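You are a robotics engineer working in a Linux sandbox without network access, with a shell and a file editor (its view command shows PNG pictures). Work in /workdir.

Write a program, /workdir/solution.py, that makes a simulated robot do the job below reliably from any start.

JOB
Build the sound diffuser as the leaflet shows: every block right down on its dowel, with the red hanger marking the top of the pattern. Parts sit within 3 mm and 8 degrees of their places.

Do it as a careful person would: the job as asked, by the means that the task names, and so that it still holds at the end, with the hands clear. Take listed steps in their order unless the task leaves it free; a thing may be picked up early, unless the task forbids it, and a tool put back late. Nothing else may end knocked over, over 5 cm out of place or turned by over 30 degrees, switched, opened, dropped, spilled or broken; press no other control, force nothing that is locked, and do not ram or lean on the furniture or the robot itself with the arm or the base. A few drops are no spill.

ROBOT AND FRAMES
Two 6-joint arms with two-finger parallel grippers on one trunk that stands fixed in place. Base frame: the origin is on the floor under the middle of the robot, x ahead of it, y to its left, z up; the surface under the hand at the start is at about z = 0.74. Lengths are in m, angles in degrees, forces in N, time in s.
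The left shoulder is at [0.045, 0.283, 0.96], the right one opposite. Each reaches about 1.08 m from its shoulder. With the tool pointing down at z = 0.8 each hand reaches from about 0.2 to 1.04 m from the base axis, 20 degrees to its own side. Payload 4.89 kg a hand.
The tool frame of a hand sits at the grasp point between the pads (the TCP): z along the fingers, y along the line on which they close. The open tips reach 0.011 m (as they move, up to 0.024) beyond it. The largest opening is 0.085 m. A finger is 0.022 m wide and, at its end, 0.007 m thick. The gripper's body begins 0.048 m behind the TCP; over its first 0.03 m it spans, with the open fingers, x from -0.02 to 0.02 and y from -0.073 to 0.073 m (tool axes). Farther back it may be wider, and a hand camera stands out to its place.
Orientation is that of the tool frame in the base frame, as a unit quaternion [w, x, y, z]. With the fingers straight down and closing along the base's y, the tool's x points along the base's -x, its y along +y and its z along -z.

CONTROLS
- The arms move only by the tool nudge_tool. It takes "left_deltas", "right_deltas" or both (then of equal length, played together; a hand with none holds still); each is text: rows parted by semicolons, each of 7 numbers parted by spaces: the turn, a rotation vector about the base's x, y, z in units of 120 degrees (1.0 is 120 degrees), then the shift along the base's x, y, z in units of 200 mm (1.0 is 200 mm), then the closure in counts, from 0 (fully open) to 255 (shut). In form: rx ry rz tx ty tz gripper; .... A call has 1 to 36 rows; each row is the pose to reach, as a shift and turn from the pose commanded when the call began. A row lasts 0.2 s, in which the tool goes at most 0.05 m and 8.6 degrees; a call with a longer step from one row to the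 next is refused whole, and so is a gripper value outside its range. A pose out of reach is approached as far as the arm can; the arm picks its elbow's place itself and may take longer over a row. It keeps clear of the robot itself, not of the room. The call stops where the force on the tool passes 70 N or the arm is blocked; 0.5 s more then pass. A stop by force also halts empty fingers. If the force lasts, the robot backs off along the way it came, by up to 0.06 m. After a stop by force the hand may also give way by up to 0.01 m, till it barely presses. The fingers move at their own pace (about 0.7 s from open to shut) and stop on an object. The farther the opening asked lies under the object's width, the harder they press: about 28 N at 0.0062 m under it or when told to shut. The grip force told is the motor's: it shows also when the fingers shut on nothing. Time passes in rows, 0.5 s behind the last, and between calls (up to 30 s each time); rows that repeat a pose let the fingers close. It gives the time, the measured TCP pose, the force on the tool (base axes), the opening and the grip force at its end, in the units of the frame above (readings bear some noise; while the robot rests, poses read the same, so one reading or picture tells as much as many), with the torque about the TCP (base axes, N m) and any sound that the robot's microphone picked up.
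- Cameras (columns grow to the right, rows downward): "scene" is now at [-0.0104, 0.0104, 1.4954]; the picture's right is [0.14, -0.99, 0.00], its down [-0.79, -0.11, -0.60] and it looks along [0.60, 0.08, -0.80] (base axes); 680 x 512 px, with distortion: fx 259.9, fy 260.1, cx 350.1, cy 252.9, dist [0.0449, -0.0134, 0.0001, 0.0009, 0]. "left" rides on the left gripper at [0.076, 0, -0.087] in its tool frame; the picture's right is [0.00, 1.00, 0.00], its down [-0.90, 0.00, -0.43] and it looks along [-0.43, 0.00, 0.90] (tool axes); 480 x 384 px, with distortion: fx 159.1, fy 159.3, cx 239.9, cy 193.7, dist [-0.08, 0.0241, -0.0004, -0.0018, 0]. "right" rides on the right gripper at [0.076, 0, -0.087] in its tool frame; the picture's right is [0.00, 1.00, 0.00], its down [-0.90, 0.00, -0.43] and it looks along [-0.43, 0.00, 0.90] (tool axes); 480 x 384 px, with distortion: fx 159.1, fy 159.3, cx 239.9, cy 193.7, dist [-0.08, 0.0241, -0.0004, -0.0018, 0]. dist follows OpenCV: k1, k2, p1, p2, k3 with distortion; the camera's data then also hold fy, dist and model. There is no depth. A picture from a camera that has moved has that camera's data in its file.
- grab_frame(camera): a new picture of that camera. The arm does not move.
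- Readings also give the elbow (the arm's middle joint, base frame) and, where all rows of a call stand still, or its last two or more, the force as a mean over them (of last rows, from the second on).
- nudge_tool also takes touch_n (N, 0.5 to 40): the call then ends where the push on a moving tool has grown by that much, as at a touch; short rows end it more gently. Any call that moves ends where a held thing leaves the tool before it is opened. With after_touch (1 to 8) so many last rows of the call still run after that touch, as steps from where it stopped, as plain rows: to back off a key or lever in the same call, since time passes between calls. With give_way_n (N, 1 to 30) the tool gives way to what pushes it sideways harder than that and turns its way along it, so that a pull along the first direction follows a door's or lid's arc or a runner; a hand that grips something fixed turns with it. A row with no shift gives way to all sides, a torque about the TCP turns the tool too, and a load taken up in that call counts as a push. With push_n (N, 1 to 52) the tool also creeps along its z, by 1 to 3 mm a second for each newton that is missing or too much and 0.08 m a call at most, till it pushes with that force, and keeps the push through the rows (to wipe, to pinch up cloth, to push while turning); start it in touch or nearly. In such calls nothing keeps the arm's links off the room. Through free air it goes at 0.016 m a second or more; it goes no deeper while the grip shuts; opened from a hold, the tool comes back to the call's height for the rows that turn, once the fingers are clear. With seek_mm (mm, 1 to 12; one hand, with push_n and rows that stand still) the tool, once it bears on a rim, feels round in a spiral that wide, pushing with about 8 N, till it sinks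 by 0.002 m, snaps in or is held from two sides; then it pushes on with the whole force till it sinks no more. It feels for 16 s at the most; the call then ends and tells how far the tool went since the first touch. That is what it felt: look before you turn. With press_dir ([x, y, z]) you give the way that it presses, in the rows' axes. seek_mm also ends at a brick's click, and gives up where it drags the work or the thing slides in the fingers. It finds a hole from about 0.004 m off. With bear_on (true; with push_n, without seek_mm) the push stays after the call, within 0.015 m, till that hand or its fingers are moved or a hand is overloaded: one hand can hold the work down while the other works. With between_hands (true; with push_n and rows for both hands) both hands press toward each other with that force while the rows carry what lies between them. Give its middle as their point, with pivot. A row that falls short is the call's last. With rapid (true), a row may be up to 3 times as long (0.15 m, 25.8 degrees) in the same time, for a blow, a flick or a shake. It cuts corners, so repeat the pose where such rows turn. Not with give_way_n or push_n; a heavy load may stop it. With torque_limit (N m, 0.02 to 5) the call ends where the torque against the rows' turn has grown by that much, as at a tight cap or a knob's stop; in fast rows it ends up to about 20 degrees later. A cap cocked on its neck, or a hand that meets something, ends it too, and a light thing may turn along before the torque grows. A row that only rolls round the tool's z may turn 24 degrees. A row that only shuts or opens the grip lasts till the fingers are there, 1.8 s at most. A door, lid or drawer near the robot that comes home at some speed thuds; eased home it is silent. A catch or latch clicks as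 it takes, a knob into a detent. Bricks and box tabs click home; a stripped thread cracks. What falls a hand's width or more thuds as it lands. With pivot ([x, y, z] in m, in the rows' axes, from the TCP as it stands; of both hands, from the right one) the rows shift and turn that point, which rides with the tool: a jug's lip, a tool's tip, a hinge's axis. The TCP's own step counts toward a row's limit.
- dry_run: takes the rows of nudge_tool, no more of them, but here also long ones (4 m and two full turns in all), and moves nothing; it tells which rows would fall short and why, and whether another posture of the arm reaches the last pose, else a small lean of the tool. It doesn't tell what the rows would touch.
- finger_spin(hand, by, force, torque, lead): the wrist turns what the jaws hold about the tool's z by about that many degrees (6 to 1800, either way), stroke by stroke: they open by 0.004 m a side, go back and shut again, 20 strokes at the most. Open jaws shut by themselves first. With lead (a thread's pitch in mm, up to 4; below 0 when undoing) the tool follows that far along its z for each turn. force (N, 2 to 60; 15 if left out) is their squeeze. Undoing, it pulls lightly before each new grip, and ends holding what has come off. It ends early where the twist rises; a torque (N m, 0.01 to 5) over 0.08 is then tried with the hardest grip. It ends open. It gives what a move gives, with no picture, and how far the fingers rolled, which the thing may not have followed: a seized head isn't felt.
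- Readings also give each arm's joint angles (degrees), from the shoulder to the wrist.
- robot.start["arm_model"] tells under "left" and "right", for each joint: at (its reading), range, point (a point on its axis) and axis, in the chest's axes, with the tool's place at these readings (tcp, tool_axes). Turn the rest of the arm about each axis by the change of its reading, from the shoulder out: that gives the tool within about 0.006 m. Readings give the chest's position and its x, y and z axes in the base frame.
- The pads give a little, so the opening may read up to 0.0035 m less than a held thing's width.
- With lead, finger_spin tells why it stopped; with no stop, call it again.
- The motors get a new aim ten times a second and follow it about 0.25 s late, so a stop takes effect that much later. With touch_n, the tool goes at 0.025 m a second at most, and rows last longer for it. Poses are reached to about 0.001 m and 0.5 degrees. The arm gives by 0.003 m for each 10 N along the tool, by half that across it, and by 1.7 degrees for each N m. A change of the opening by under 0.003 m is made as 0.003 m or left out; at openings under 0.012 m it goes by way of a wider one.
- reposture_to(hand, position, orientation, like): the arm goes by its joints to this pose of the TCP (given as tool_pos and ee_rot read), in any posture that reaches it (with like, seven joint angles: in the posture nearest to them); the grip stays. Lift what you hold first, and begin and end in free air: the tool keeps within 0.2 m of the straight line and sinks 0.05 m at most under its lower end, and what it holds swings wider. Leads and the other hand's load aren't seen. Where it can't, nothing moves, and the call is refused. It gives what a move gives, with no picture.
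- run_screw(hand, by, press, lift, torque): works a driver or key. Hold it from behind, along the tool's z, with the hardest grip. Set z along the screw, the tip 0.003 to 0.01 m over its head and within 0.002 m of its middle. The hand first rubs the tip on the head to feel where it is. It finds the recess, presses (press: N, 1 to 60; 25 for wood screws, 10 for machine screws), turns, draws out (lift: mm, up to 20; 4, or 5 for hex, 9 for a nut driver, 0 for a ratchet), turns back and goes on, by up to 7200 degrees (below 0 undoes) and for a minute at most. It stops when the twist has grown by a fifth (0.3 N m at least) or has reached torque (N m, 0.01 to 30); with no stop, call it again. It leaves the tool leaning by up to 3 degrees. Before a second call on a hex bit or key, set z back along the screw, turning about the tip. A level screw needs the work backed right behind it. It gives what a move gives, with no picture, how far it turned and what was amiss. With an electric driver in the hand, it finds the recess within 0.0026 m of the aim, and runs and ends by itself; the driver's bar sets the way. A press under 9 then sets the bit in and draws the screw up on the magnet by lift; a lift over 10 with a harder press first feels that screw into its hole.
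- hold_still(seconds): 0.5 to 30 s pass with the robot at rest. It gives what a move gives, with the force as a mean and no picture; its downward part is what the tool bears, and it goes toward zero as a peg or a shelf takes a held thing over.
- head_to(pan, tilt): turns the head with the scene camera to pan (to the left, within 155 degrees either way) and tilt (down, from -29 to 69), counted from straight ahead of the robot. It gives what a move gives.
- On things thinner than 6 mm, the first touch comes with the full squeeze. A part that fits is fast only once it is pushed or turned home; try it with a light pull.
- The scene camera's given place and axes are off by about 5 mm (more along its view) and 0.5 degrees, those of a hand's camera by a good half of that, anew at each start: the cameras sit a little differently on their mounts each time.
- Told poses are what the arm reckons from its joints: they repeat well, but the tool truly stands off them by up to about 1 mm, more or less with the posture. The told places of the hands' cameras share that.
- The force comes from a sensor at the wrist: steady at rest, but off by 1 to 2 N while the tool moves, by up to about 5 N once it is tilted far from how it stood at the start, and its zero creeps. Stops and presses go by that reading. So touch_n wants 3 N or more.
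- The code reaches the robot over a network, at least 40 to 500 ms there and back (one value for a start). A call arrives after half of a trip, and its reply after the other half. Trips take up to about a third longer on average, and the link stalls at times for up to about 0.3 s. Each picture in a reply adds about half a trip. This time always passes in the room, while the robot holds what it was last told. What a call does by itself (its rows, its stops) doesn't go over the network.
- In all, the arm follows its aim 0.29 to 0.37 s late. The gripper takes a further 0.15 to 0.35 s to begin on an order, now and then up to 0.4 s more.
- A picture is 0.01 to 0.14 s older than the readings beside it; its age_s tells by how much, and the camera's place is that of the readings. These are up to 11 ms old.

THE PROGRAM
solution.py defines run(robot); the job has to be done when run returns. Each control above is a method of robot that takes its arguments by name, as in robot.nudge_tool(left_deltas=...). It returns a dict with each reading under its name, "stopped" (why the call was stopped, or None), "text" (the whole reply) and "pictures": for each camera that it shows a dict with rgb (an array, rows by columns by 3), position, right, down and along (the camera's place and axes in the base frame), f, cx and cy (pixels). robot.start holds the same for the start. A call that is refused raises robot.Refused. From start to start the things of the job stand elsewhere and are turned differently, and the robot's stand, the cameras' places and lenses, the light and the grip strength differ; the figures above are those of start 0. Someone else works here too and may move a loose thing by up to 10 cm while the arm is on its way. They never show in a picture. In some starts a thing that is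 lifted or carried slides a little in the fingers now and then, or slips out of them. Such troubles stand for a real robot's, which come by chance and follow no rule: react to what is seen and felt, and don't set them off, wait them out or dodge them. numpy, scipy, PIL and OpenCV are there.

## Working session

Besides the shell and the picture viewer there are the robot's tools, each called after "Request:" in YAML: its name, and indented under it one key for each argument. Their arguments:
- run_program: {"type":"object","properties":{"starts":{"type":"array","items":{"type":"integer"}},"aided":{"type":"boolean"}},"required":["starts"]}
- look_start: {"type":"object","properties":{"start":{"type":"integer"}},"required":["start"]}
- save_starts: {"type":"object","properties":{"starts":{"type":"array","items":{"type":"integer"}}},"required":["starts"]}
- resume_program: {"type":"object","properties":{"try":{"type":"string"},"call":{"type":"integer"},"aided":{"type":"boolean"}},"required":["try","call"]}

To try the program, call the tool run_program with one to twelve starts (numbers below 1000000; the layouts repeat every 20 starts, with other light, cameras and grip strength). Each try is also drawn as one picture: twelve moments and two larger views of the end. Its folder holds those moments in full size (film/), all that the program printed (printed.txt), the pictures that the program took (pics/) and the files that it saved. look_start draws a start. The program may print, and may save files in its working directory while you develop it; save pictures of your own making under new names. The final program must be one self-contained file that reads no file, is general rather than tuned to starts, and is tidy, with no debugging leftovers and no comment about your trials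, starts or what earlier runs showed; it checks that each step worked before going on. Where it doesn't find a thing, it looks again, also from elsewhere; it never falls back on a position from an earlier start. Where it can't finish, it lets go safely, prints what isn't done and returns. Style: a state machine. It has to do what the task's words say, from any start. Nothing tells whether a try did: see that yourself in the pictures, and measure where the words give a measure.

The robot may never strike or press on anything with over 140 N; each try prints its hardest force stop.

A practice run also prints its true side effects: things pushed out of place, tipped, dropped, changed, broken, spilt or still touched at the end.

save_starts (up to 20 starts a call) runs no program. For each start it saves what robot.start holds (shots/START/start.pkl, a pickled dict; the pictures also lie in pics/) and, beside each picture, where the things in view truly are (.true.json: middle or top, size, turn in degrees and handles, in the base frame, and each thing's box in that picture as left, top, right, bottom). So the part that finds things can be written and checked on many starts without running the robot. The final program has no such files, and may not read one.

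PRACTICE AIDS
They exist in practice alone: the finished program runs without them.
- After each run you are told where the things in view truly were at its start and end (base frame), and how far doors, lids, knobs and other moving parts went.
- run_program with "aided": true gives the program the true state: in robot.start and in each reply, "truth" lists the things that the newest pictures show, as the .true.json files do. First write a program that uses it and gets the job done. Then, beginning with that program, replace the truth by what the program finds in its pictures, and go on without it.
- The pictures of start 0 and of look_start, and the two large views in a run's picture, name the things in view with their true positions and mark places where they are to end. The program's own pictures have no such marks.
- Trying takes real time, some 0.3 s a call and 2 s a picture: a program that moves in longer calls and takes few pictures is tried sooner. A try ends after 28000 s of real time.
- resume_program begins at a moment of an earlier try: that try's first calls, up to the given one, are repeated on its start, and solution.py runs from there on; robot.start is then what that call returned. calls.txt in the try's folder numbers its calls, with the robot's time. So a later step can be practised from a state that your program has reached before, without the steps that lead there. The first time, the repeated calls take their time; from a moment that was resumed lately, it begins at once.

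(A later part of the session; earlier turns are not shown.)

View /workdir/pics/a.png

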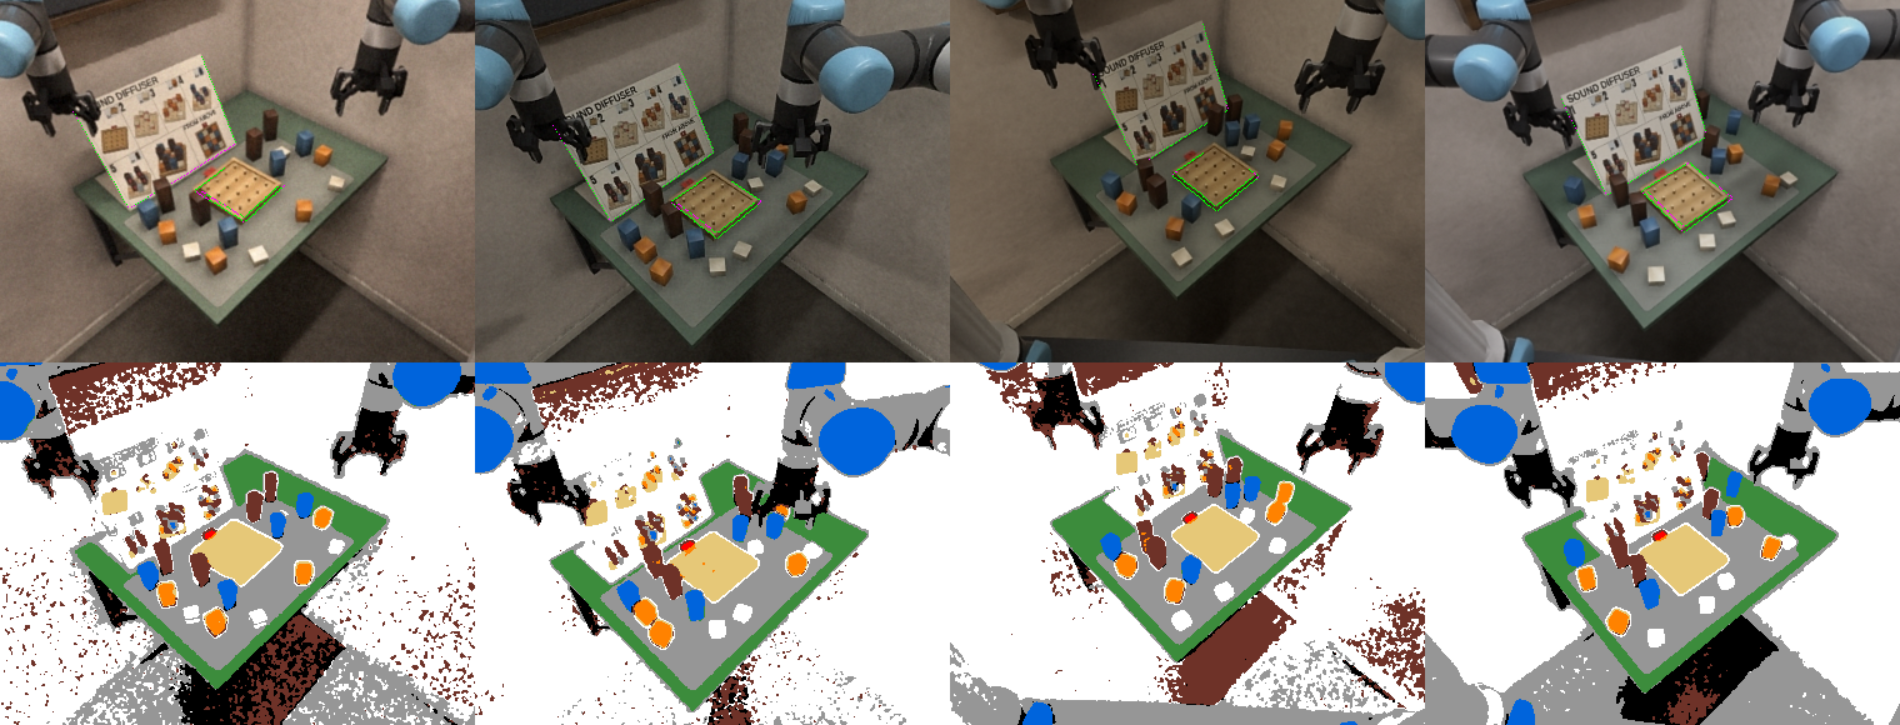

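```bash
cd /workdir; ls; ls dev dev/parts runs; cat dev/build.sh; cat dev/common.py; wc -l dev/parts/*
```

```text
dev
pics
runs
shots
solution.py
start0
dev:
build.sh
coll.py
colstat.py
common.py
fit0.py
lib0.py
parts
protos.py
sol.py
t1.py

dev/parts:
1_geometry.py
2_vision.py
3_finding.py

runs:
002_start8
003_start0
004_start0
005_start0
006_start0
007_start1
007_start11
007_start3
007_start5
007_start7
007_start8
#!/bin/bash
# build.sh [extra files]: joins the parts into solution.py
cd /workdir; cat dev/parts/*.py > dev/sol.py; cat dev/sol.py "$@" > solution.py
import pickle, json, numpy as np, cv2
def load(s): return pickle.load(open(f'/workdir/shots/{s}/start.pkl','rb'))
def truth(s):
    th={}
    for c in ['scene','left','right']:
        for t in json.load(open(f'/workdir/shots/{s}/pics/000_{c}.true.json'))['things']:
            th[(t['name'],tuple(t['centre']))]=t
    return list(th.values())
def proj(p,X):
    R=np.array([p['right'],p['down'],p['along']]); c=(np.asarray(X)-p['position'])@R.T
    x=c[...,0]/c[...,2]; y=c[...,1]/c[...,2]; k1,k2,p1,p2,k3=p['dist']; r=x*x+y*y
    g=1+k1*r+k2*r*r+k3*r**3
    return np.stack([p['f']*(x*g+2*p1*x*y+p2*(r+2*x*x))+p['cx'],p['fy']*(y*g+p1*(r+2*y*y)+2*p2*x*y)+p['cy']],-1)
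def ray(p,uv):
    K=np.array([[p['f'],0,p['cx']],[0,p['fy'],p['cy']],[0,0,1]])
    n=cv2.undistortPointsIter(np.asarray(uv,float).reshape(-1,1,2),K,np.asarray(p['dist'],float),None,None,(3,50,1e-9)).reshape(-1,2)
    R=np.array([p['right'],p['down'],p['along']])
    return np.c_[n,np.ones(len(n))]@R
def onz(p,uv,z):
    d=ray(p,uv); return p['position']+d*((z-p['position'][2])/d[:,2])[:,None]
  305 dev/parts/1_geometry.py
  277 dev/parts/2_vision.py
  153 dev/parts/3_finding.py
  735 total
```

```bash
cd /workdir; cat dev/parts/1_geometry.py
```

```text
"""Builds the sound diffuser with the right arm, as a state machine.

The robot finds the table, the leaflet and the board, reads the plan from the leaflet and sets the
blocks on their dowels colour by colour, in the leaflet's order. Things are modelled as boxes, whose
poses are fitted to the pictures; every move is checked against these boxes before it is made.
Lengths are in metres, angles in radians, and poses are 4 x 4 matrices in the base frame.
"""
import itertools
from collections import namedtuple
from functools import lru_cache

import cv2
import numpy as np
from scipy import ndimage
from scipy.optimize import linear_sum_assignment
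from scipy.spatial.transform import Rotation

# ---------------------------------------------------------------------------------------- the kit

TABLE_Z = 0.74
BLOCK_SIDE = 0.039
BLOCK_HEIGHT = {"white": 0.025, "orange": 0.050, "blue": 0.075, "brown": 0.100}  # in building order
HOLE_RADIUS = 0.0045
GRID = 4
PITCH = 0.040
BOARD_SIDE = 0.185
RIM_WIDTH = 0.012
FLOOR_Z, RIM_Z, DOWEL_Z = 0.020, 0.028, 0.033  # over the board's underside
DOWEL_WIDTH = 0.008
HANGER_MIDDLE, HANGER_SIZE = (0.0, 0.1065, 0.019), (0.040, 0.028, 0.003)
SHEET_SIZE = (0.420, 0.297)
SHEET_LEAN = np.radians(58)
PLAN_MIDDLE, PLAN_PITCH = (0.140, 0.060), 0.0195  # on the sheet, from the middle of its lower edge

# --------------------------------------------------------------------------------------- geometry

DEG = np.pi / 180
X_AXIS, Y_AXIS, UP = np.eye(3)
Box = namedtuple("Box", "pose half")


def turn(vector):
    return cv2.Rodrigues(np.asarray(vector, float))[0]


def turn_vector(rotation):
    return Rotation.from_matrix(rotation).as_rotvec()


def pose_of(point=(0, 0, 0), rotation=np.eye(3)):
    pose = np.eye(4)
    pose[:3, :3], pose[:3, 3] = rotation, point
    return pose


def invert(pose):
    return pose_of(-pose[:3, 3] @ pose[:3, :3], pose[:3, :3].T)


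def apply(pose, points):
    return np.asarray(points) @ pose[:3, :3].T + pose[:3, 3]


def shifted(pose, shift):
    return pose_of(pose[:3, 3] + shift, pose[:3, :3])


def stepped(pose, step):
    """The pose after a shift and a turn, both along its own axes."""
    return pose @ pose_of(step[:3], turn(step[3:]))


def step_between(start, end):
    change = invert(start) @ end
    return np.r_[change[:3, 3], turn_vector(change[:3, :3])]


def distance(a, b):
    return np.linalg.norm(a[:3, 3] - b[:3, 3])


def angle(a, b):
    return np.arccos(np.clip((np.sum(a[:3, :3] * b[:3, :3]) - 1) / 2, -1, 1))


def unit(vectors):
    return vectors / np.maximum(np.linalg.norm(vectors, axis=-1, keepdims=True), 1e-12)


def wrapped(turned):
    return (turned + np.pi) % (2 * np.pi) - np.pi


def heading(vector):
    return np.arctan2(vector[1], vector[0])


def lattice(*ticks):
    return np.stack(np.meshgrid(*ticks, indexing="ij"), -1).reshape(-1, len(ticks))


def box_between(low, high):
    low, high = np.asarray(low, float), np.asarray(high, float)
    return Box(pose_of((low + high) / 2), np.abs(high - low) / 2)


def moved(pose, boxes):
    return [Box(pose @ box.pose, box.half) for box in boxes]


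def box_corners(box):
    return apply(box.pose, lattice(*[(-1, 1)] * 3) * box.half)


def box_shell(box, spacing):
    """Points on the faces of a box, its edges and corners included."""
    points = lattice(*[np.linspace(-1, 1, int(np.ceil(2 * h / spacing)) + 1) for h in box.half])
    return apply(box.pose, points[np.abs(points).max(1) > 0.999] * box.half)


def box_distance(box, points):
    """How far each point is from the box; below zero inside it."""
    beyond = np.abs((points - box.pose[:3, 3]) @ box.pose[:3, :3]) - box.half
    return np.linalg.norm(np.maximum(beyond, 0), axis=-1) + np.minimum(beyond.max(-1), 0)


def hidden(eye, points, boxes):
    """Which of the points lie behind one of the boxes."""
    behind = np.zeros(len(points), bool)
    rays = points - eye
    for box in boxes:
        origin = (eye - box.pose[:3, 3]) @ box.pose[:3, :3]
        way = rays @ box.pose[:3, :3] + 1e-12
        first, second = (-box.half - origin) / way, (box.half - origin) / way
        enter, leave = np.minimum(first, second).max(1), np.maximum(first, second).min(1)
        behind |= (enter < leave) & (enter < 0.995) & (leave > 0)
    return behind


# ------------------------------------------------------------------------------ models of things

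# A point on an edge, the edge's direction, and the two vectors that span its faces from there.
Edges = namedtuple("Edges", "point along span_a span_b")


def edge_points(lines, spacing):
    """Edges from lines, each given as its middle, half of its run and the spans of its faces."""
    rows = []
    for middle, half_run, span_a, span_b in lines:
        count = max(4, int(2 * np.linalg.norm(half_run) / spacing))
        for share in np.linspace(-1, 1, count + 2)[1:-1]:
            rows.append([middle + share * half_run, unit(half_run), span_a, span_b])
    return Edges(*np.array(rows).transpose(1, 0, 2))


@lru_cache(maxsize=None)
def block_shape(colour):
    """A block's half sizes, edges, points on its faces with their normals, and points within it."""
    half = np.array([BLOCK_SIDE, BLOCK_SIDE, BLOCK_HEIGHT[colour]]) / 2
    lines, skin, normals = [], [], []
    for k in range(3):
        run, a, b = np.roll(np.diag(half), k, axis=0)
        lines += [(i * a + j * b, run, -2 * i * a, -2 * j * b) for i in (-1, 1) for j in (-1, 1)]
        for sign, (i, j) in itertools.product((-1, 1), lattice(*[np.linspace(-0.7, 0.7, 4)] * 2)):
            skin.append(sign * run + i * a + j * b)
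            normals.append(sign * unit(run))
    body = lattice(*[np.linspace(-0.85, 0.85, 4)] * 2, np.linspace(-0.9, 0.9, 5)) * half
    return half, edge_points(lines, 0.004), np.array(skin), np.array(normals), body


class Block:
    """Its frame is at its middle, with z pointing away from the face that has the hole."""

    def __init__(self, colour, pose):
        self.colour, self.pose = colour, pose
        self.half, self.edges, self.skin, self.normals, self.body = block_shape(colour)

    def boxes(self):
        return [Box(self.pose, self.half)]

    def height(self):
        """Its extent along the vertical, as it is turned now."""
        return 2 * np.abs(self.pose[2, :3]) @ self.half

    def is_upright(self):
        return self.pose[2, 2] > np.cos(20 * DEG)


class Board:
    """Its frame is under its middle, with y toward the hanger. Cells are (row, column) of the plan."""

    colour = "wood"

    def __init__(self, pose):
        self.pose = pose
        self.filled = {}
        lines = []
        for quarter in range(4):
            out, run = turn(quarter * 90 * DEG * UP).T[:2]
            for half, inward, depth in ((BOARD_SIDE / 2, -1, RIM_Z),
                                        (BOARD_SIDE / 2 - RIM_WIDTH, 1, RIM_Z - FLOOR_Z)):
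                lines.append((half * out + RIM_Z * UP, half * run, inward * RIM_WIDTH * out, -depth * UP))
        self.edges = edge_points(lines, 0.005)
        self.skin = self.edges.point + self.edges.span_a / 2
        self.normals = np.tile(UP, (len(self.skin), 1))

    @staticmethod
    def cells():
        return list(itertools.product(range(GRID), repeat=2))

    @staticmethod
    def spot(cell):
        return np.array([cell[1] - (GRID - 1) / 2, (GRID - 1) / 2 - cell[0], 0]) * PITCH

    def seat(self, cell, colour):
        """The pose of a block that is right down on this cell's dowel."""
        return self.pose @ pose_of(self.spot(cell) + (FLOOR_Z + BLOCK_HEIGHT[colour] / 2) * UP)

    def blocks(self):
        return [Block(colour, self.seat(cell, colour)) for cell, colour in self.filled.items()]

    def boxes(self):
        outer, inner = BOARD_SIDE / 2, BOARD_SIDE / 2 - RIM_WIDTH
        boxes = [box_between((-outer, -outer, 0), (outer, outer, FLOOR_Z)),
                 Box(pose_of(HANGER_MIDDLE), np.array(HANGER_SIZE) / 2)]
        for quarter in range(4):
            rim = box_between((inner, -outer, 0), (outer, outer, RIM_Z))
            boxes += moved(pose_of(rotation=turn(quarter * 90 * DEG * UP)), [rim])
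        return moved(self.pose, boxes)

    def dowels(self):
        half = np.array([DOWEL_WIDTH, DOWEL_WIDTH, DOWEL_Z]) / 2
        return moved(self.pose, [Box(pose_of(self.spot(cell) + half[2] * UP), half)
                                 for cell in self.cells() if cell not in self.filled])


class Leaflet:
    """Its frame is at the middle of its lower edge, with y up the sheet and z out of the print."""

    colour = "white"

    def __init__(self, pose):
        self.pose = pose
        across, up, back = SHEET_SIZE[0] * X_AXIS, SHEET_SIZE[1] * Y_AXIS, -0.1 * UP
        self.edges = edge_points([(0 * up, across / 2, up, back), (up, across / 2, -up, back),
                                  ((up + across) / 2, up / 2, -across, back),
                                  ((up - across) / 2, up / 2, across, back)], 0.008)
        self.skin = self.edges.point + 0.012 * unit(self.edges.span_a)
        self.normals = np.tile(UP, (len(self.skin), 1))

    def boxes(self):
        width, height = SHEET_SIZE
        return moved(self.pose, [box_between((-width / 2, 0, -0.25), (width / 2, height, 0))])


class Table:
    """Its frame is at the middle of its top. The edges that face away from the robot count as walls."""

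    def __init__(self, pose, half):
        self.pose, self.half = pose, np.asarray(half)

    def boxes(self):
        boxes = [box_between((*(-self.half - 0.02), -0.1), (*(self.half + 0.02), 0))]
        robot = invert(self.pose)[:2, 3]
        for axis, sign in itertools.product((0, 1), (-1, 1)):
            if sign * robot[axis] < -0.5 * self.half[axis]:
                low, high = np.full(3, -2.0), np.full(3, 2.0)
                low[axis], high[axis] = sign * self.half[axis], sign * (self.half[axis] + 0.5)
                boxes.append(box_between(low, high))
        return moved(self.pose, boxes)

    def inset(self, points):
        """How far inside the top's outline the points are."""
        return (self.half - np.abs(apply(invert(self.pose), points)[..., :2])).min(-1)


def finger_reach(gap):
    """How far the finger tips stand beyond the TCP; the fingers swing on links."""
    return np.sqrt(0.05715 ** 2 - (gap / 2 - 0.005) ** 2) - 0.0321


def finger_boxes(gap):
    """The fingers, their links and the palm, in the tool's frame."""
    inner, tip = gap / 2, finger_reach(gap)
    boxes = [box_between((-0.02, -0.03, -0.1), (0.02, 0.03, -0.048))]
    for side in (-1, 1):
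        for width, near, far, back, front in (
                (0.011, inner, inner + 0.007, tip - 0.007, tip),
                (0.011, inner, inner + 0.0135, tip - 0.042, tip - 0.007),
                (0.016, inner, inner + 0.032, tip - 0.058, tip - 0.042),
                (0.020, 0.015, max(inner + 0.032, 0.068), -0.095, tip - 0.058)):
            boxes.append(box_between((-width, side * near, back), (width, side * far, front)))
    return boxes


@lru_cache(maxsize=None)
def hand_balls(gap_mm):
    """The whole hand, with its camera, as points and radii in the tool's frame."""
    camera = box_between((0.035, -0.022, -0.125), (0.097, 0.022, -0.082))
    housing = box_between((-0.055, -0.022, -0.120), (-0.028, 0.022, -0.080))
    shell = np.vstack([box_shell(box, 0.012) for box in finger_boxes(gap_mm / 1000) + [camera, housing]])
    spine = np.outer(np.arange(-0.115, -0.29, -0.025), UP)
    return np.vstack([shell, spine]), np.r_[np.zeros(len(shell)), np.full(len(spine), 0.042)]
```

```bash
cd /workdir; cat dev/parts/2_vision.py
```

```text
# ---------------------------------------------------------------------------------------- pictures

# Each material in light and in shade, as RGB in percent of the grey mat's colour.
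SWATCHES = {
    "mat": [(115, 115, 115), (103, 103, 103), (92, 92, 92), (78, 78, 77), (62, 61, 60), (48, 47, 46)],
    "green": [(88, 100, 92), (78, 89, 82), (70, 80, 74), (60, 68, 63), (47, 54, 49)],
    "wood": [(165, 140, 112), (147, 123, 97), (137, 111, 84), (120, 99, 79), (109, 86, 63), (86, 66, 45)],
    "red": [(127, 62, 60), (133, 52, 48), (95, 36, 33)],
    "white": [(182, 171, 167), (150, 148, 148), (148, 139, 133), (127, 118, 111), (109, 101, 95),
              (82, 75, 68), (60, 55, 48)],
    "orange": [(146, 102, 68), (147, 96, 56), (153, 95, 48), (120, 74, 37), (92, 54, 24), (69, 42, 21),
               (56, 35, 20)],
    "blue": [(92, 108, 131), (76, 93, 119), (63, 83, 112), (48, 64, 86), (37, 50, 67), (32, 41, 53),
             (26, 32, 39)],
    "brown": [(88, 73, 71), (70, 55, 52), (63, 45, 39), (48, 34, 29), (39, 25, 19), (33, 24, 19),
              (22, 16, 13)],
    "unseen": [(20, 20, 20), (10, 10, 10)],
}
LABEL = {name: index for index, name in enumerate(SWATCHES)}
BLOCK_LABELS = [LABEL[colour] for colour in BLOCK_HEIGHT]


def tint(rgb):
    """Two hue axes and one of brightness, scaled by how much they vary on one material."""
    red, green, blue = np.moveaxis(np.log(np.asarray(rgb, np.float32) + 4), -1, 0)
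    return np.stack([(red - green) / 0.04, (green - blue) / 0.06, green / 0.2], -1)


class View:
    """A picture with its camera, the boxes that block its sight and, once labelled, its materials."""

    def __init__(self, picture, mount=np.eye(4)):
        self.rgb = picture["rgb"].astype(np.float32)
        self.size = np.array(self.rgb.shape[1::-1])
        self.focal = np.array([picture["f"], picture.get("fy", picture["f"])])
        self.centre = np.array([picture["cx"], picture["cy"]])
        self.distortion = np.array(picture.get("dist", np.zeros(5)), float)
        axes = np.column_stack([picture["right"], picture["down"], picture["along"]])
        self.told = pose_of(picture["position"], Rotation.from_matrix(axes).as_matrix())
        self.pose = self.told @ mount
        self.blockers = []
        self.tool = self.labels = self.grey = None

    @property
    def eye(self):
        return self.pose[:3, 3]

    def project(self, points):
        """Pixels of the points; those that the lens can't show land far outside the picture."""
        local = (points - self.eye) @ self.pose[:3, :3]
        depth = np.maximum(local[..., 2], 1e-3)
        x, y = local[..., 0] / depth, local[..., 1] / depth
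        k1, k2, p1, p2, k3 = self.distortion
        r = np.minimum(x * x + y * y, 5.0)
        gain = 1 + r * (k1 + r * (k2 + r * k3))
        bent = np.stack([x * gain + 2 * p1 * x * y + p2 * (r + 2 * x * x),
                         y * gain + 2 * p2 * x * y + p1 * (r + 2 * y * y)], -1)
        return np.where(local[..., 2:] > 0.01, bent * self.focal + self.centre, -1e4)

    def shows(self, pixels, border=3):
        return ((pixels > border) & (pixels < self.size - 1 - border)).all(-1)

    def sees(self, points, boxes=()):
        return self.shows(self.project(points)) & ~hidden(self.eye, points, [*self.blockers, *boxes])

    def colours(self, pixels):
        flat = np.clip(pixels, -10, 1000).astype(np.float32).reshape(len(pixels), -1, 2)
        found = cv2.remap(self.rgb, flat[..., 0], flat[..., 1], cv2.INTER_CUBIC,
                          borderMode=cv2.BORDER_REPLICATE)
        return found.reshape(*pixels.shape[:-1], 3)

    def labels_at(self, pixels):
        x, y = np.moveaxis(np.clip(np.rint(pixels), 0, self.size - 1).astype(int), -1, 0)
        return np.where(self.shows(pixels, 0), self.labels[y, x], LABEL["unseen"])

    def rays(self, pixels):
        lens = np.array([[self.focal[0], 0, self.centre[0]], [0, self.focal[1], self.centre[1]], [0, 0, 1]])
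        flat = cv2.undistortPointsIter(pixels.astype(float).reshape(-1, 1, 2), lens, self.distortion,
                                       None, None, (cv2.TERM_CRITERIA_COUNT, 20, 0)).reshape(-1, 2)
        return unit(np.c_[flat, np.ones(len(flat))] @ self.pose[:3, :3].T)

    def covered_by(self, boxes, step=4):
        """A mask of the pixels whose rays meet one of the boxes."""
        columns, rows = (np.arange(0, n, step) + (step - 1) / 2 for n in self.size)
        ends = self.eye + 2 * self.rays(lattice(rows, columns)[:, ::-1])
        coarse = hidden(self.eye, ends, boxes).reshape(len(rows), len(columns)).astype(np.uint8)
        return cv2.resize(coarse, tuple(map(int, self.size)), interpolation=cv2.INTER_NEAREST) > 0

    def label(self, grey):
        """Names each pixel's material, given the colour that the mat has in this picture."""
        self.grey = grey
        names = [name for name, shades in SWATCHES.items() for _ in shades]
        swatches = tint(np.minimum(np.vstack(list(SWATCHES.values())) * grey / 100, 255))
        pixels = tint(cv2.GaussianBlur(self.rgb, (0, 0), 0.8))
        nearest = ((swatches ** 2).sum(1) - 2 * pixels @ swatches.T).argmin(-1)
        self.labels = np.array([LABEL[name] for name in names], np.uint8)[nearest]
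        if self.blockers:
            self.labels[self.covered_by(self.blockers)] = LABEL["unseen"]

    def mat_colour(self, points, boxes=()):
        """The colour of the well lit mat, from points that lie on it; None if too few are seen."""
        points = points[self.sees(points, boxes)]
        if len(points) < 60:
            return None
        colours = np.maximum(self.colours(self.project(points)), 1)
        hues = tint(colours)[:, :2]
        company = (np.linalg.norm(hues[:, None] - hues[None, ::4], axis=-1) < 0.8).sum(1)
        colours = colours[np.linalg.norm(hues - hues[company.argmax()], axis=1) < 1.2]
        colour = np.median(colours, 0)
        return colour * np.percentile(colours[:, 1], 65) / colour[1]


# ------------------------------------------------------------------------ fitting poses to edges

PROFILE_STEP = 0.25  # pixels
EDGE_CONTRAST = 7.0  # grey levels per pixel

# Edge points of a thing in one view: where they are on it, where they project, their normals in the
# picture, and the strength of the picture's edges at the offsets along these normals.
Scan = namedtuple("Scan", "view point pixel normal offsets strength")


def scan_edges(thing, view, boxes, reach):
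    """Scans across those edges of a thing that the view should show, each by `reach` pixels."""
    point = apply(thing.pose, thing.edges.point)
    along, span_a, span_b = (vectors @ thing.pose[:3, :3].T for vectors in thing.edges[1:])
    pixel = view.project(point)
    tangent = unit(view.project(point + 0.001 * along) - pixel)
    normal = tangent[:, ::-1] * (1, -1)
    usable, faced = view.shows(pixel), np.zeros(len(point), bool)
    for span, other in ((span_a, span_b), (span_b, span_a)):
        facing = ((view.eye - point) * other).sum(1) < 0
        width = ((view.project(point + 0.1 * span) - pixel) * normal).sum(1) * 10
        inside = view.labels_at(pixel + 2 * normal * np.sign(width)[:, None])
        stranger = np.isin(inside, BLOCK_LABELS) & (inside != LABEL[thing.colour])
        usable &= ~facing | (np.abs(width) > 2.5)
        faced |= facing & ~(stranger & (thing.colour != "wood"))
    keep = np.flatnonzero(usable & faced)
    keep = keep[~hidden(view.eye, point[keep], [*view.blockers, *boxes])]
    if len(keep) < 4:
        return None
    offsets = np.arange(-reach - 0.75, reach + 0.76, PROFILE_STEP)
    pixels = (pixel[keep, None, None] + offsets[:, None, None] * normal[keep, None, None]
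              + np.array([-1.2, 0, 1.2])[:, None] * tangent[keep, None, None])
    profile = view.colours(pixels).mean(2)
    slope = profile[:, 4:] - profile[:, :-4]
    shade = slope.mean(-1, keepdims=True)
    strength = np.sqrt(shade[..., 0] ** 2 + 2 * ((slope - shade) ** 2).sum(-1))
    strength *= np.sqrt(120 / (profile.mean((1, 2))[:, None].clip(0) + 15))
    return Scan(view, thing.edges.point[keep], pixel[keep], normal[keep], offsets[2:-2], strength)


def ridges(scan):
    middle = scan.strength[:, 1:-1]
    peak = (middle > scan.strength[:, :-2]) & (middle >= scan.strength[:, 2:]) & (middle > EDGE_CONTRAST)
    return np.pad(peak, ((0, 0), (1, 1)))


def nearest_edges(scan):
    """The offset of the best edge in each scan line, and whether there is one."""
    merit = ridges(scan) * scan.strength / (1 + (scan.offsets / 1.5) ** 2)
    lines, best = np.arange(len(merit)), merit.argmax(1).clip(1, len(scan.offsets) - 2)
    before, at, after = (scan.strength[lines, best + k] for k in (-1, 0, 1))
    fine = 0.5 * (before - after) / np.minimum(before - 2 * at + after, -1e-6)
    return scan.offsets[best] + PROFILE_STEP * fine.clip(-1, 1), merit.max(1) > 0


def pixel_rates(scan, pose, frame):
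    """How fast the points cross their scan lines as they take a step along the axes of `frame`."""
    point = apply(pose, scan.point)
    pixel = scan.view.project(point)
    rate = np.column_stack([((scan.view.project(point + 1e-4 * axis) - pixel) * scan.normal).sum(1) / 1e-4
                            for axis in frame[:3, :3].T])
    return np.c_[rate, np.cross(apply(invert(frame), point), rate)]


def edge_weights(errors, found):
    return found / (0.25 ** 2 + errors ** 2)


def snap_to_edges(thing, views, boxes, spread, random):
    """Moves the thing, within about `spread`, to where most of its edges meet edges in the pictures."""
    scans = [scan for scan in (scan_edges(thing, view, boxes, 9) for view in views) if scan]
    if not scans:
        return
    rates = np.vstack([pixel_rates(scan, thing.pose, thing.pose) for scan in scans]).astype(np.float32)
    merit = np.vstack([ridges(scan) * scan.strength / (scan.strength + 12) for scan in scans])
    merit = ndimage.gaussian_filter1d(merit, 0.7 / PROFILE_STEP, axis=1, mode="constant") * 7
    lines, best = np.arange(len(merit)), np.zeros(6)
    for share, count in ((1.0, 1500), (0.35, 500), (0.12, 300)):
        steps = best + np.r_[np.zeros((1, 6)), random.normal(size=(count, 6)) * spread * share]
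        index = (steps.astype(np.float32) @ rates.T - scans[0].offsets[0]) / PROFILE_STEP + 0.5
        score = merit[lines, index.astype(int).clip(0, merit.shape[1] - 1)].mean(1)
        best = steps[(score - 0.004 * ((steps / spread) ** 2).sum(1)).argmax()]
    thing.pose = stepped(thing.pose, best)


def fit_pose(thing, views, boxes, spread, search=True):
    """Fits the thing's pose, which is known to about `spread` along and about its own axes.

    Returns the share of its edge points in sight that lie on an edge, and how many are in sight.
    """
    spread, expected = np.asarray(spread, float), thing.pose
    if search:
        snap_to_edges(thing, views, boxes, spread, np.random.default_rng(0))
    for last in (False, False, False, True):
        scans = [scan for scan in (scan_edges(thing, view, boxes, 2) for view in views) if scan]
        if not scans:
            thing.pose = expected
            return 0.0, 0
        errors, found = map(np.concatenate, zip(*map(nearest_edges, scans)))
        if last:
            return np.mean(found & (np.abs(errors) < 0.8)), len(errors)
        rates = np.vstack([pixel_rates(scan, thing.pose, thing.pose) for scan in scans])
        step, drift = np.zeros(6), step_between(expected, thing.pose)
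        for _ in range(4):
            weighted = rates.T * edge_weights(errors - rates @ step, found) / 6
            step = np.linalg.solve(weighted @ rates + np.diag(spread ** -2),
                                   weighted @ errors - drift / spread ** 2)
        thing.pose = stepped(thing.pose, step)


def resting_spread(thing, shift, yaw, lift=0.0003):
    """The spread of a thing that rests flat: it may only be shifted sideways and turned about z."""
    vertical = np.abs(thing.pose[2, :3]) > 0.7
    return np.r_[np.where(vertical, lift, shift), np.where(vertical, yaw, 0.05 * DEG)]


def colour_match(thing, views, boxes):
    """The share of the thing's surface in sight that has its colour, and how many points are in sight."""
    points, normals = apply(thing.pose, thing.skin), thing.normals @ thing.pose[:3, :3].T
    right = total = count = 0
    for view in views:
        facing = (unit(view.eye - points) * normals).sum(1)
        labels = view.labels_at(view.project(points))
        seen = (facing > 0.2) & (labels != LABEL["unseen"]) & view.sees(points, boxes)
        right += facing[seen & (labels == LABEL[thing.colour])].sum()
        total += facing[seen].sum()
        count += seen.sum()
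    return right / max(total, 1e-9), count


def fit_mount(board, views, mount):
    """Fits how the hand camera truly sits, and the board's pose, to views from several sides.

    Returns the correction to the camera's told pose and the share of edge points that agree.
    """
    spread = np.r_[resting_spread(board, 0.02, 3 * DEG, 1e-5), [0.003] * 3, [0.4 * DEG] * 3]
    expected = board.pose
    for first in (True, False, False):
        marks = []
        for view in views:
            seen = Board(board.pose)
            if first:
                fit_pose(seen, [view], [], resting_spread(board, 0.003, DEG, 0.002))
            scan = scan_edges(seen, view, [], 2)
            if scan:
                offset, found = nearest_edges(scan)
                marks.append((scan, scan.pixel + offset[:, None] * scan.normal, found))
        if not marks:
            return mount, 0.0
        found = np.concatenate([found for _, _, found in marks])
        for softness in (8, 4, 2, 1, 1):
            errors = np.concatenate([((pixel - scan.view.project(apply(board.pose, scan.point)))
                                      * scan.normal).sum(1) for scan, pixel, _ in marks])
            rates = np.vstack([np.c_[pixel_rates(scan, board.pose, board.pose),
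                                     -pixel_rates(scan, board.pose, scan.view.pose)] for scan, _, _ in marks])
            weighted = rates.T * edge_weights(errors / softness, found) / 6
            drift = np.r_[step_between(expected, board.pose), step_between(np.eye(4), mount)]
            step = np.linalg.solve(weighted @ rates + np.diag(spread ** -2),
                                   weighted @ errors - drift / spread ** 2)
            board.pose, mount = stepped(board.pose, step[:6]), stepped(mount, step[6:])
            for view in views:
                view.pose = view.told @ mount
    return mount, np.mean(found & (np.abs(errors) < 0.8))
```

```bash
cd /workdir; cat dev/parts/3_finding.py; cat dev/t1.py; cat dev/lib0.py
```

```text
# ---------------------------------------------------------------------------------- finding things

MAP_CELL = 0.004


def evidence_for(colour):
    """What each material in a pixel says about a thing of this colour being on its ray."""
    votes = np.full(len(LABEL), -1.0, np.float32)
    votes[BLOCK_LABELS] = -0.2
    votes[LABEL["unseen"]] = 0
    votes[LABEL[colour]] = 1
    return votes


def evidence(labels, votes):
    """The mean vote over the views (the first axis of `labels`) that see each point."""
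    witnesses = (labels != LABEL["unseen"]).sum(0)
    return votes[labels].sum(0) / np.maximum(witnesses, min(len(labels), 1.5))


class TableMap:
    """A grid over the table top, on which the views are laid at any height."""

    def __init__(self, table, views):
        self.table, self.views = table, views
        ticks = [np.arange(-half, half, MAP_CELL) for half in table.half]
        self.points = apply(table.pose, lattice(*ticks, [0])).reshape(len(ticks[0]), len(ticks[1]), 3)

    def labels(self, height):
        return np.array([view.labels_at(view.project(self.points + height * UP)) for view in self.views])

    def match(self, parts, yaws):
        """Slides a template over the table. Its parts are (map, weight, middle, size) of rectangles.

        Returns the best score at each grid point and the template's rotation for that score.
        """
        reach = max(np.linalg.norm(np.abs(middle) + np.divide(size, 2)) for _, _, middle, size in parts)
        ticks = np.arange(-int(reach / MAP_CELL) - 1, int(reach / MAP_CELL) + 2) * MAP_CELL
        scores = []
        for yaw in yaws:
            local = lattice(ticks, ticks) @ turn(yaw * UP)[:2, :2]
            score = 0
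            for layer, weight, middle, size in parts:
                cover = np.clip((np.divide(size, 2) - np.abs(local - middle)) / MAP_CELL + 0.5, 0, 1).prod(1)
                kernel = (weight * cover / cover.sum()).reshape(len(ticks), -1)
                score = score + cv2.filter2D(layer.astype(np.float32), -1, kernel,
                                             borderType=cv2.BORDER_CONSTANT)
            scores.append(score)
        return np.max(scores, 0), np.asarray(yaws)[np.argmax(scores, 0)]

    def peaks(self, scores, yaws, least, apart):
        """The poses on the table at the local bests of a match, best first."""
        peak = (scores == ndimage.maximum_filter(scores, int(apart / MAP_CELL))) & (scores > least)
        return [pose_of(self.points[i, j], self.table.pose[:3, :3] @ turn(yaws[i, j] * UP))
                for i, j in np.argwhere(peak)[np.argsort(-scores[peak])]]


def find_table(view):
    """The green table, and points on the grey mat that lies on it; None if the view doesn't show them."""
    ticks = np.arange(0.0, 1.4, 0.005), np.arange(-0.8, 0.8, 0.005)
    points = lattice(*ticks, [TABLE_Z]).reshape(len(ticks[0]), len(ticks[1]), 3)
    pixels = view.project(points)
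    shades = tint(cv2.GaussianBlur(np.maximum(view.colours(pixels), 0), (0, 0), 1.0))
    shades -= np.median(shades[view.shows(pixels)], 0)
    green = view.shows(pixels) & (shades[..., 0] < -3.8) & (shades[..., 1] > -1.2) & (shades[..., 2] > -5)
    patches, count = ndimage.label(ndimage.binary_opening(green, iterations=1))
    if not count:
        return None
    areas = np.bincount(patches.ravel())[1:]
    green = np.isin(patches, 1 + np.flatnonzero(areas > 0.08 * areas.max()))
    middle, size, yaw = cv2.minAreaRect(points[green][:, :2].astype(np.float32))
    if min(size) < 0.35 or max(size) > 1.2:
        return None
    table = Table(pose_of((*middle, TABLE_Z), turn(yaw * DEG * UP)), np.divide(size, 2))
    grey = view.mat_colour(points[(table.inset(points) > 0.03) & ~green & (shades[..., 0] < -1)][::5])
    if grey is None:
        return None
    view.label(grey)
    on_mat = (view.labels_at(pixels) == LABEL["mat"]) & (table.inset(points) > 0.03)
    return table, points[ndimage.binary_erosion(on_mat, iterations=2)][::3]


def find_board(table, views, filled=None, loose=()):
    """The board, by its wooden rim and red hanger; None if the views don't show it."""
    grid = TableMap(table, views)
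    on_rim = grid.labels(RIM_Z)
    wood = evidence(on_rim, evidence_for("wood"))
    around = np.isin(grid.labels(0), (LABEL["mat"], LABEL["green"])).mean(0)
    parts = []
    for axis, sign in itertools.product(np.eye(2), (-1, 1)):
        size = RIM_WIDTH * axis + BOARD_SIDE * (1 - axis)
        parts += [(wood, 0.25, sign * axis * (BOARD_SIDE - RIM_WIDTH) / 2, size),
                  (wood, -0.1, sign * axis * (BOARD_SIDE / 2 + RIM_WIDTH), size),
                  (around, 0.05, sign * axis * (BOARD_SIDE / 2 + 2 * RIM_WIDTH), size)]
    hanger = lattice(*[np.linspace(-0.4, 0.4, 5)] * 2, [0]) * HANGER_SIZE + HANGER_MIDDLE
    for pose in grid.peaks(*grid.match(parts, np.arange(0, 90, 3) * DEG), 0.35, 0.1)[:3]:
        sides = [stepped(pose, np.r_[0, 0, 0, quarter * 90 * DEG * UP]) for quarter in range(4)]
        red = [np.mean([view.labels_at(view.project(apply(side, hanger))) == LABEL["red"] for view in views])
               for side in sides]
        if max(red) > 0.06 and sorted(red)[-2] < 0.3 * max(red):
            board = Board(sides[int(np.argmax(red))])
            board.filled = dict(filled or {})
            boxes = [box for block in [*board.blocks(), *loose] for box in block.boxes()]
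            fit_pose(board, views, boxes, resting_spread(board, 0.003, 1.5 * DEG))
            return board
    return None


def find_leaflet(table, view):
    """The leaflet, by its white lower edge on the table; None if the view doesn't show it."""
    grid = TableMap(table, [view])
    labels = grid.labels(0)[0]
    paper, ground = labels == LABEL["white"], np.isin(labels, (LABEL["mat"], LABEL["green"]))
    layer, width = paper.astype(float) - ground, SHEET_SIZE[0]
    parts = [(layer, 0.5, (0, 0.012), (width, 0.016)), (layer, -0.3, (0, -0.012), (width, 0.016)),
             (layer, -0.1, (width / 2 + 0.02, 0.008), (0.03, 0.012)),
             (layer, -0.1, (-width / 2 - 0.02, 0.008), (0.03, 0.012))]
    away = heading(apply(invert(table.pose), table.pose[:3, 3] + X_AXIS)) - 90 * DEG
    best = None
    for pose in grid.peaks(*grid.match(parts, away + np.arange(-90, 90, 2) * DEG), 0.35, 0.1)[:2]:
        leaflet = Leaflet(pose @ pose_of(rotation=turn(SHEET_LEAN * X_AXIS)))
        support, _ = fit_pose(leaflet, [view], [], [0.008, 0.003, 0.004, DEG, 0.5 * DEG, 0.7 * DEG])
        if support > 0.35 and (best is None or support > best[0]):
            best = support, leaflet


def read_plan(leaflet, view, boxes):
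    """The colour of each cell in the leaflet's plan from above; None if it can't be read for sure."""
    colours = list(BLOCK_HEIGHT)
    cells = np.array([Board.spot(cell)[:2] for cell in Board.cells()]) / PITCH
    dots = lattice(*[(-0.27, 0, 0.27)] * 2)
    layout = np.vstack([cells, [(0, GRID / 2 + 0.6)]])[:, None] + dots
    guesses = lattice(*[np.arange(-0.02, 0.0201, 0.002)] * 2, (0.94, 1, 1.06))
    flat = PLAN_MIDDLE + guesses[:, None, None, :2] + layout * PLAN_PITCH * guesses[:, 2, None, None, None]
    points = apply(leaflet.pose, np.pad(flat, ((0, 0),) * 3 + ((0, 1),)))
    shades = tint(np.maximum(view.colours(view.project(points)), 0) / view.grey * 140) - tint([140] * 3)
    tiles, hanger = shades[:, :-1], shades[:, -1]
    mottle = np.linalg.norm(tiles - tiles.mean(2, keepdims=True), axis=-1).mean((1, 2))
    variety = tiles.mean(2).std(1).sum(-1)
    redness = (hanger[..., 0] - 1.5 * hanger[..., 1]).mean(1)
    best = np.argmax(variety + 0.3 * redness - 3 * mottle)
    if redness[best] < 4 or not view.sees(points[best, :-1].reshape(-1, 3), boxes).all():
        return None
    tiles = np.median(tiles[best], 1)
    inks = tint([PLAN_INKS[colour] for colour in colours])
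    misfit = np.linalg.norm((tiles - tiles.mean(0))[:, None] - (inks - inks.mean(0)), axis=-1)
    chosen = linear_sum_assignment(np.repeat(misfit, GRID, axis=1))[1] // GRID
    if (chosen != misfit.argmin(1)).any():
        return None
    return {cell: colours[k] for cell, k in zip(Board.cells(), chosen)}


import sys,time; sys.path.insert(0,'/workdir/dev')
from common import load,truth,pickle
from sol import *
PAL=np.array([(150,150,150),(60,140,60),(120,200,230),(0,0,255),(255,255,255),(0,130,255),(220,100,0),(40,50,110),(0,0,0)],np.uint8)
def draw(view,things,scale=1):
    im=cv2.resize(view.rgb[...,::-1].astype(np.uint8),None,fx=scale,fy=scale,interpolation=cv2.INTER_CUBIC)
    for t in things:
        s=scan_edges(t,view,[],2)
        if s:
            o,f=nearest_edges(s)
            for p,k in zip(s.pixel,f&(abs(o)<.8)): cv2.circle(im,tuple(np.rint((p+.5)*scale-.5).astype(int).tolist()),0 if scale<3 else 1,(0,255,0) if k else (255,0,255),-1)
    return im
if __name__=='__main__':
  ims=[]
  for s in range(20):
    t0=time.time(); v=View(load(s)['pictures']['scene']); r=find_table(v)
    if r is None: print(s,'no table'); continue
    table,mat=r; b=find_board(table,[v]); lf=find_leaflet(table,v); th=truth(s)[0]
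    c=np.array(th['centre'])-turn(th['yaw']*DEG*UP)@[0,.014,0]; uv=lambda p:np.array([p[0]-p[1],p[0]+p[1]])/2**.5
    print(s,'table',uv(table.pose[:3,3]).round(3),(2*table.half).round(3),round(heading(table.pose[:3,0])/DEG,1),len(table.boxes()),len(mat),v.grey.round(),
      'board',b and (((b.pose[:2,3]-c[:2])*1000).round(),round(heading(b.pose[:3,0])/DEG-th['yaw'])),'leaf',lf and ((uv(lf.pose[:3,3])-uv(table.pose[:3,3])).round(3),lf.pose[2,3].round(3),round(heading(lf.pose[:3,0])/DEG,1),round(np.arcsin(lf.pose[2,1])/DEG,1)),'%.1fs'%(time.time()-t0))
    if s in(3,5,7,8): ims.append(np.vstack([draw(v,[x for x in(b,lf) if x])[90:380,160:540],PAL[v.labels][90:380,160:540]]))
  cv2.imwrite('/workdir/pics/a.png',cv2.resize(np.hstack(ims),None,fx=1.25,fy=1.25))
import numpy as np, pickle, time
from scipy.spatial.transform import Rotation as Rot
def q2R(q): return Rot.from_quat([q[1],q[2],q[3],q[0]]).as_matrix()
R0=np.diag([-1.,1,-1])
def down(yaw,pitch=0):
    return Rot.from_euler('z',yaw,degrees=True).as_matrix()@R0@Rot.from_euler('y',pitch,degrees=True).as_matrix()
class Bot:
    def __init__(s,robot):
        s.r=robot; s.last=robot.start; s.grip={'left':0,'right':0}; s.log=[]
    def pose(s,h): return np.array(s.last[h+'_tool_pos']),q2R(s.last[h+'_ee_rot'])
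    def keep(s,tag,rep):
        s.log.append((tag,rep)); 
        if 'left_tool_pos' in rep: s.last=rep
        return rep
    def move(s,h,p=None,R=None,g=None,step=0.045,hold=0,tag='',**kw):
        p0,Rr=s.pose(h)
        if p is None: p=p0
        if R is None: R=Rr
        if g is not None: s.grip[h]=g
        d=np.array(p)-p0; w=Rot.from_matrix(R@Rr.T).as_rotvec(degrees=True)
        n=int(max(1,np.ceil(np.linalg.norm(d)/step),np.ceil(np.linalg.norm(w)/8)))
        rows=[np.r_[w*k/n/120,d*k/n/0.2] for k in range(1,n+1)]; rows+=[rows[-1]]*hold
        t='; '.join(' '.join('%.5f'%x for x in r)+' %d'%s.grip[h] for r in rows)
        t0=time.time()
        rep=s.r.nudge_tool(**{h+'_deltas':t},**kw); s.keep(tag,rep)
        p1,R1=s.pose(h)
        print(tag,'t',rep['clock'],'rt %.1f'%(time.time()-t0),'err',((p1-p)*1000).round(1),Rot.from_matrix(R1@R.T).as_rotvec(degrees=True).round(2),'F',rep[h+'_contact_force'],'T',rep[h+'_ft_torque'],'gap',rep[h+'_finger_gap'],rep[h+'_gripper_force'],'stop',rep['stopped'],list(rep.get('pictures',{})))
        return rep
    def look(s,c,tag=''):
        t0=time.time(); rep=s.r.grab_frame(camera=c); s.keep(tag,rep); print('look',c,tag,'rt %.1f'%(time.time()-t0)); return rep
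    def save(s): pickle.dump(s.log,open('log.pkl','wb'))
```

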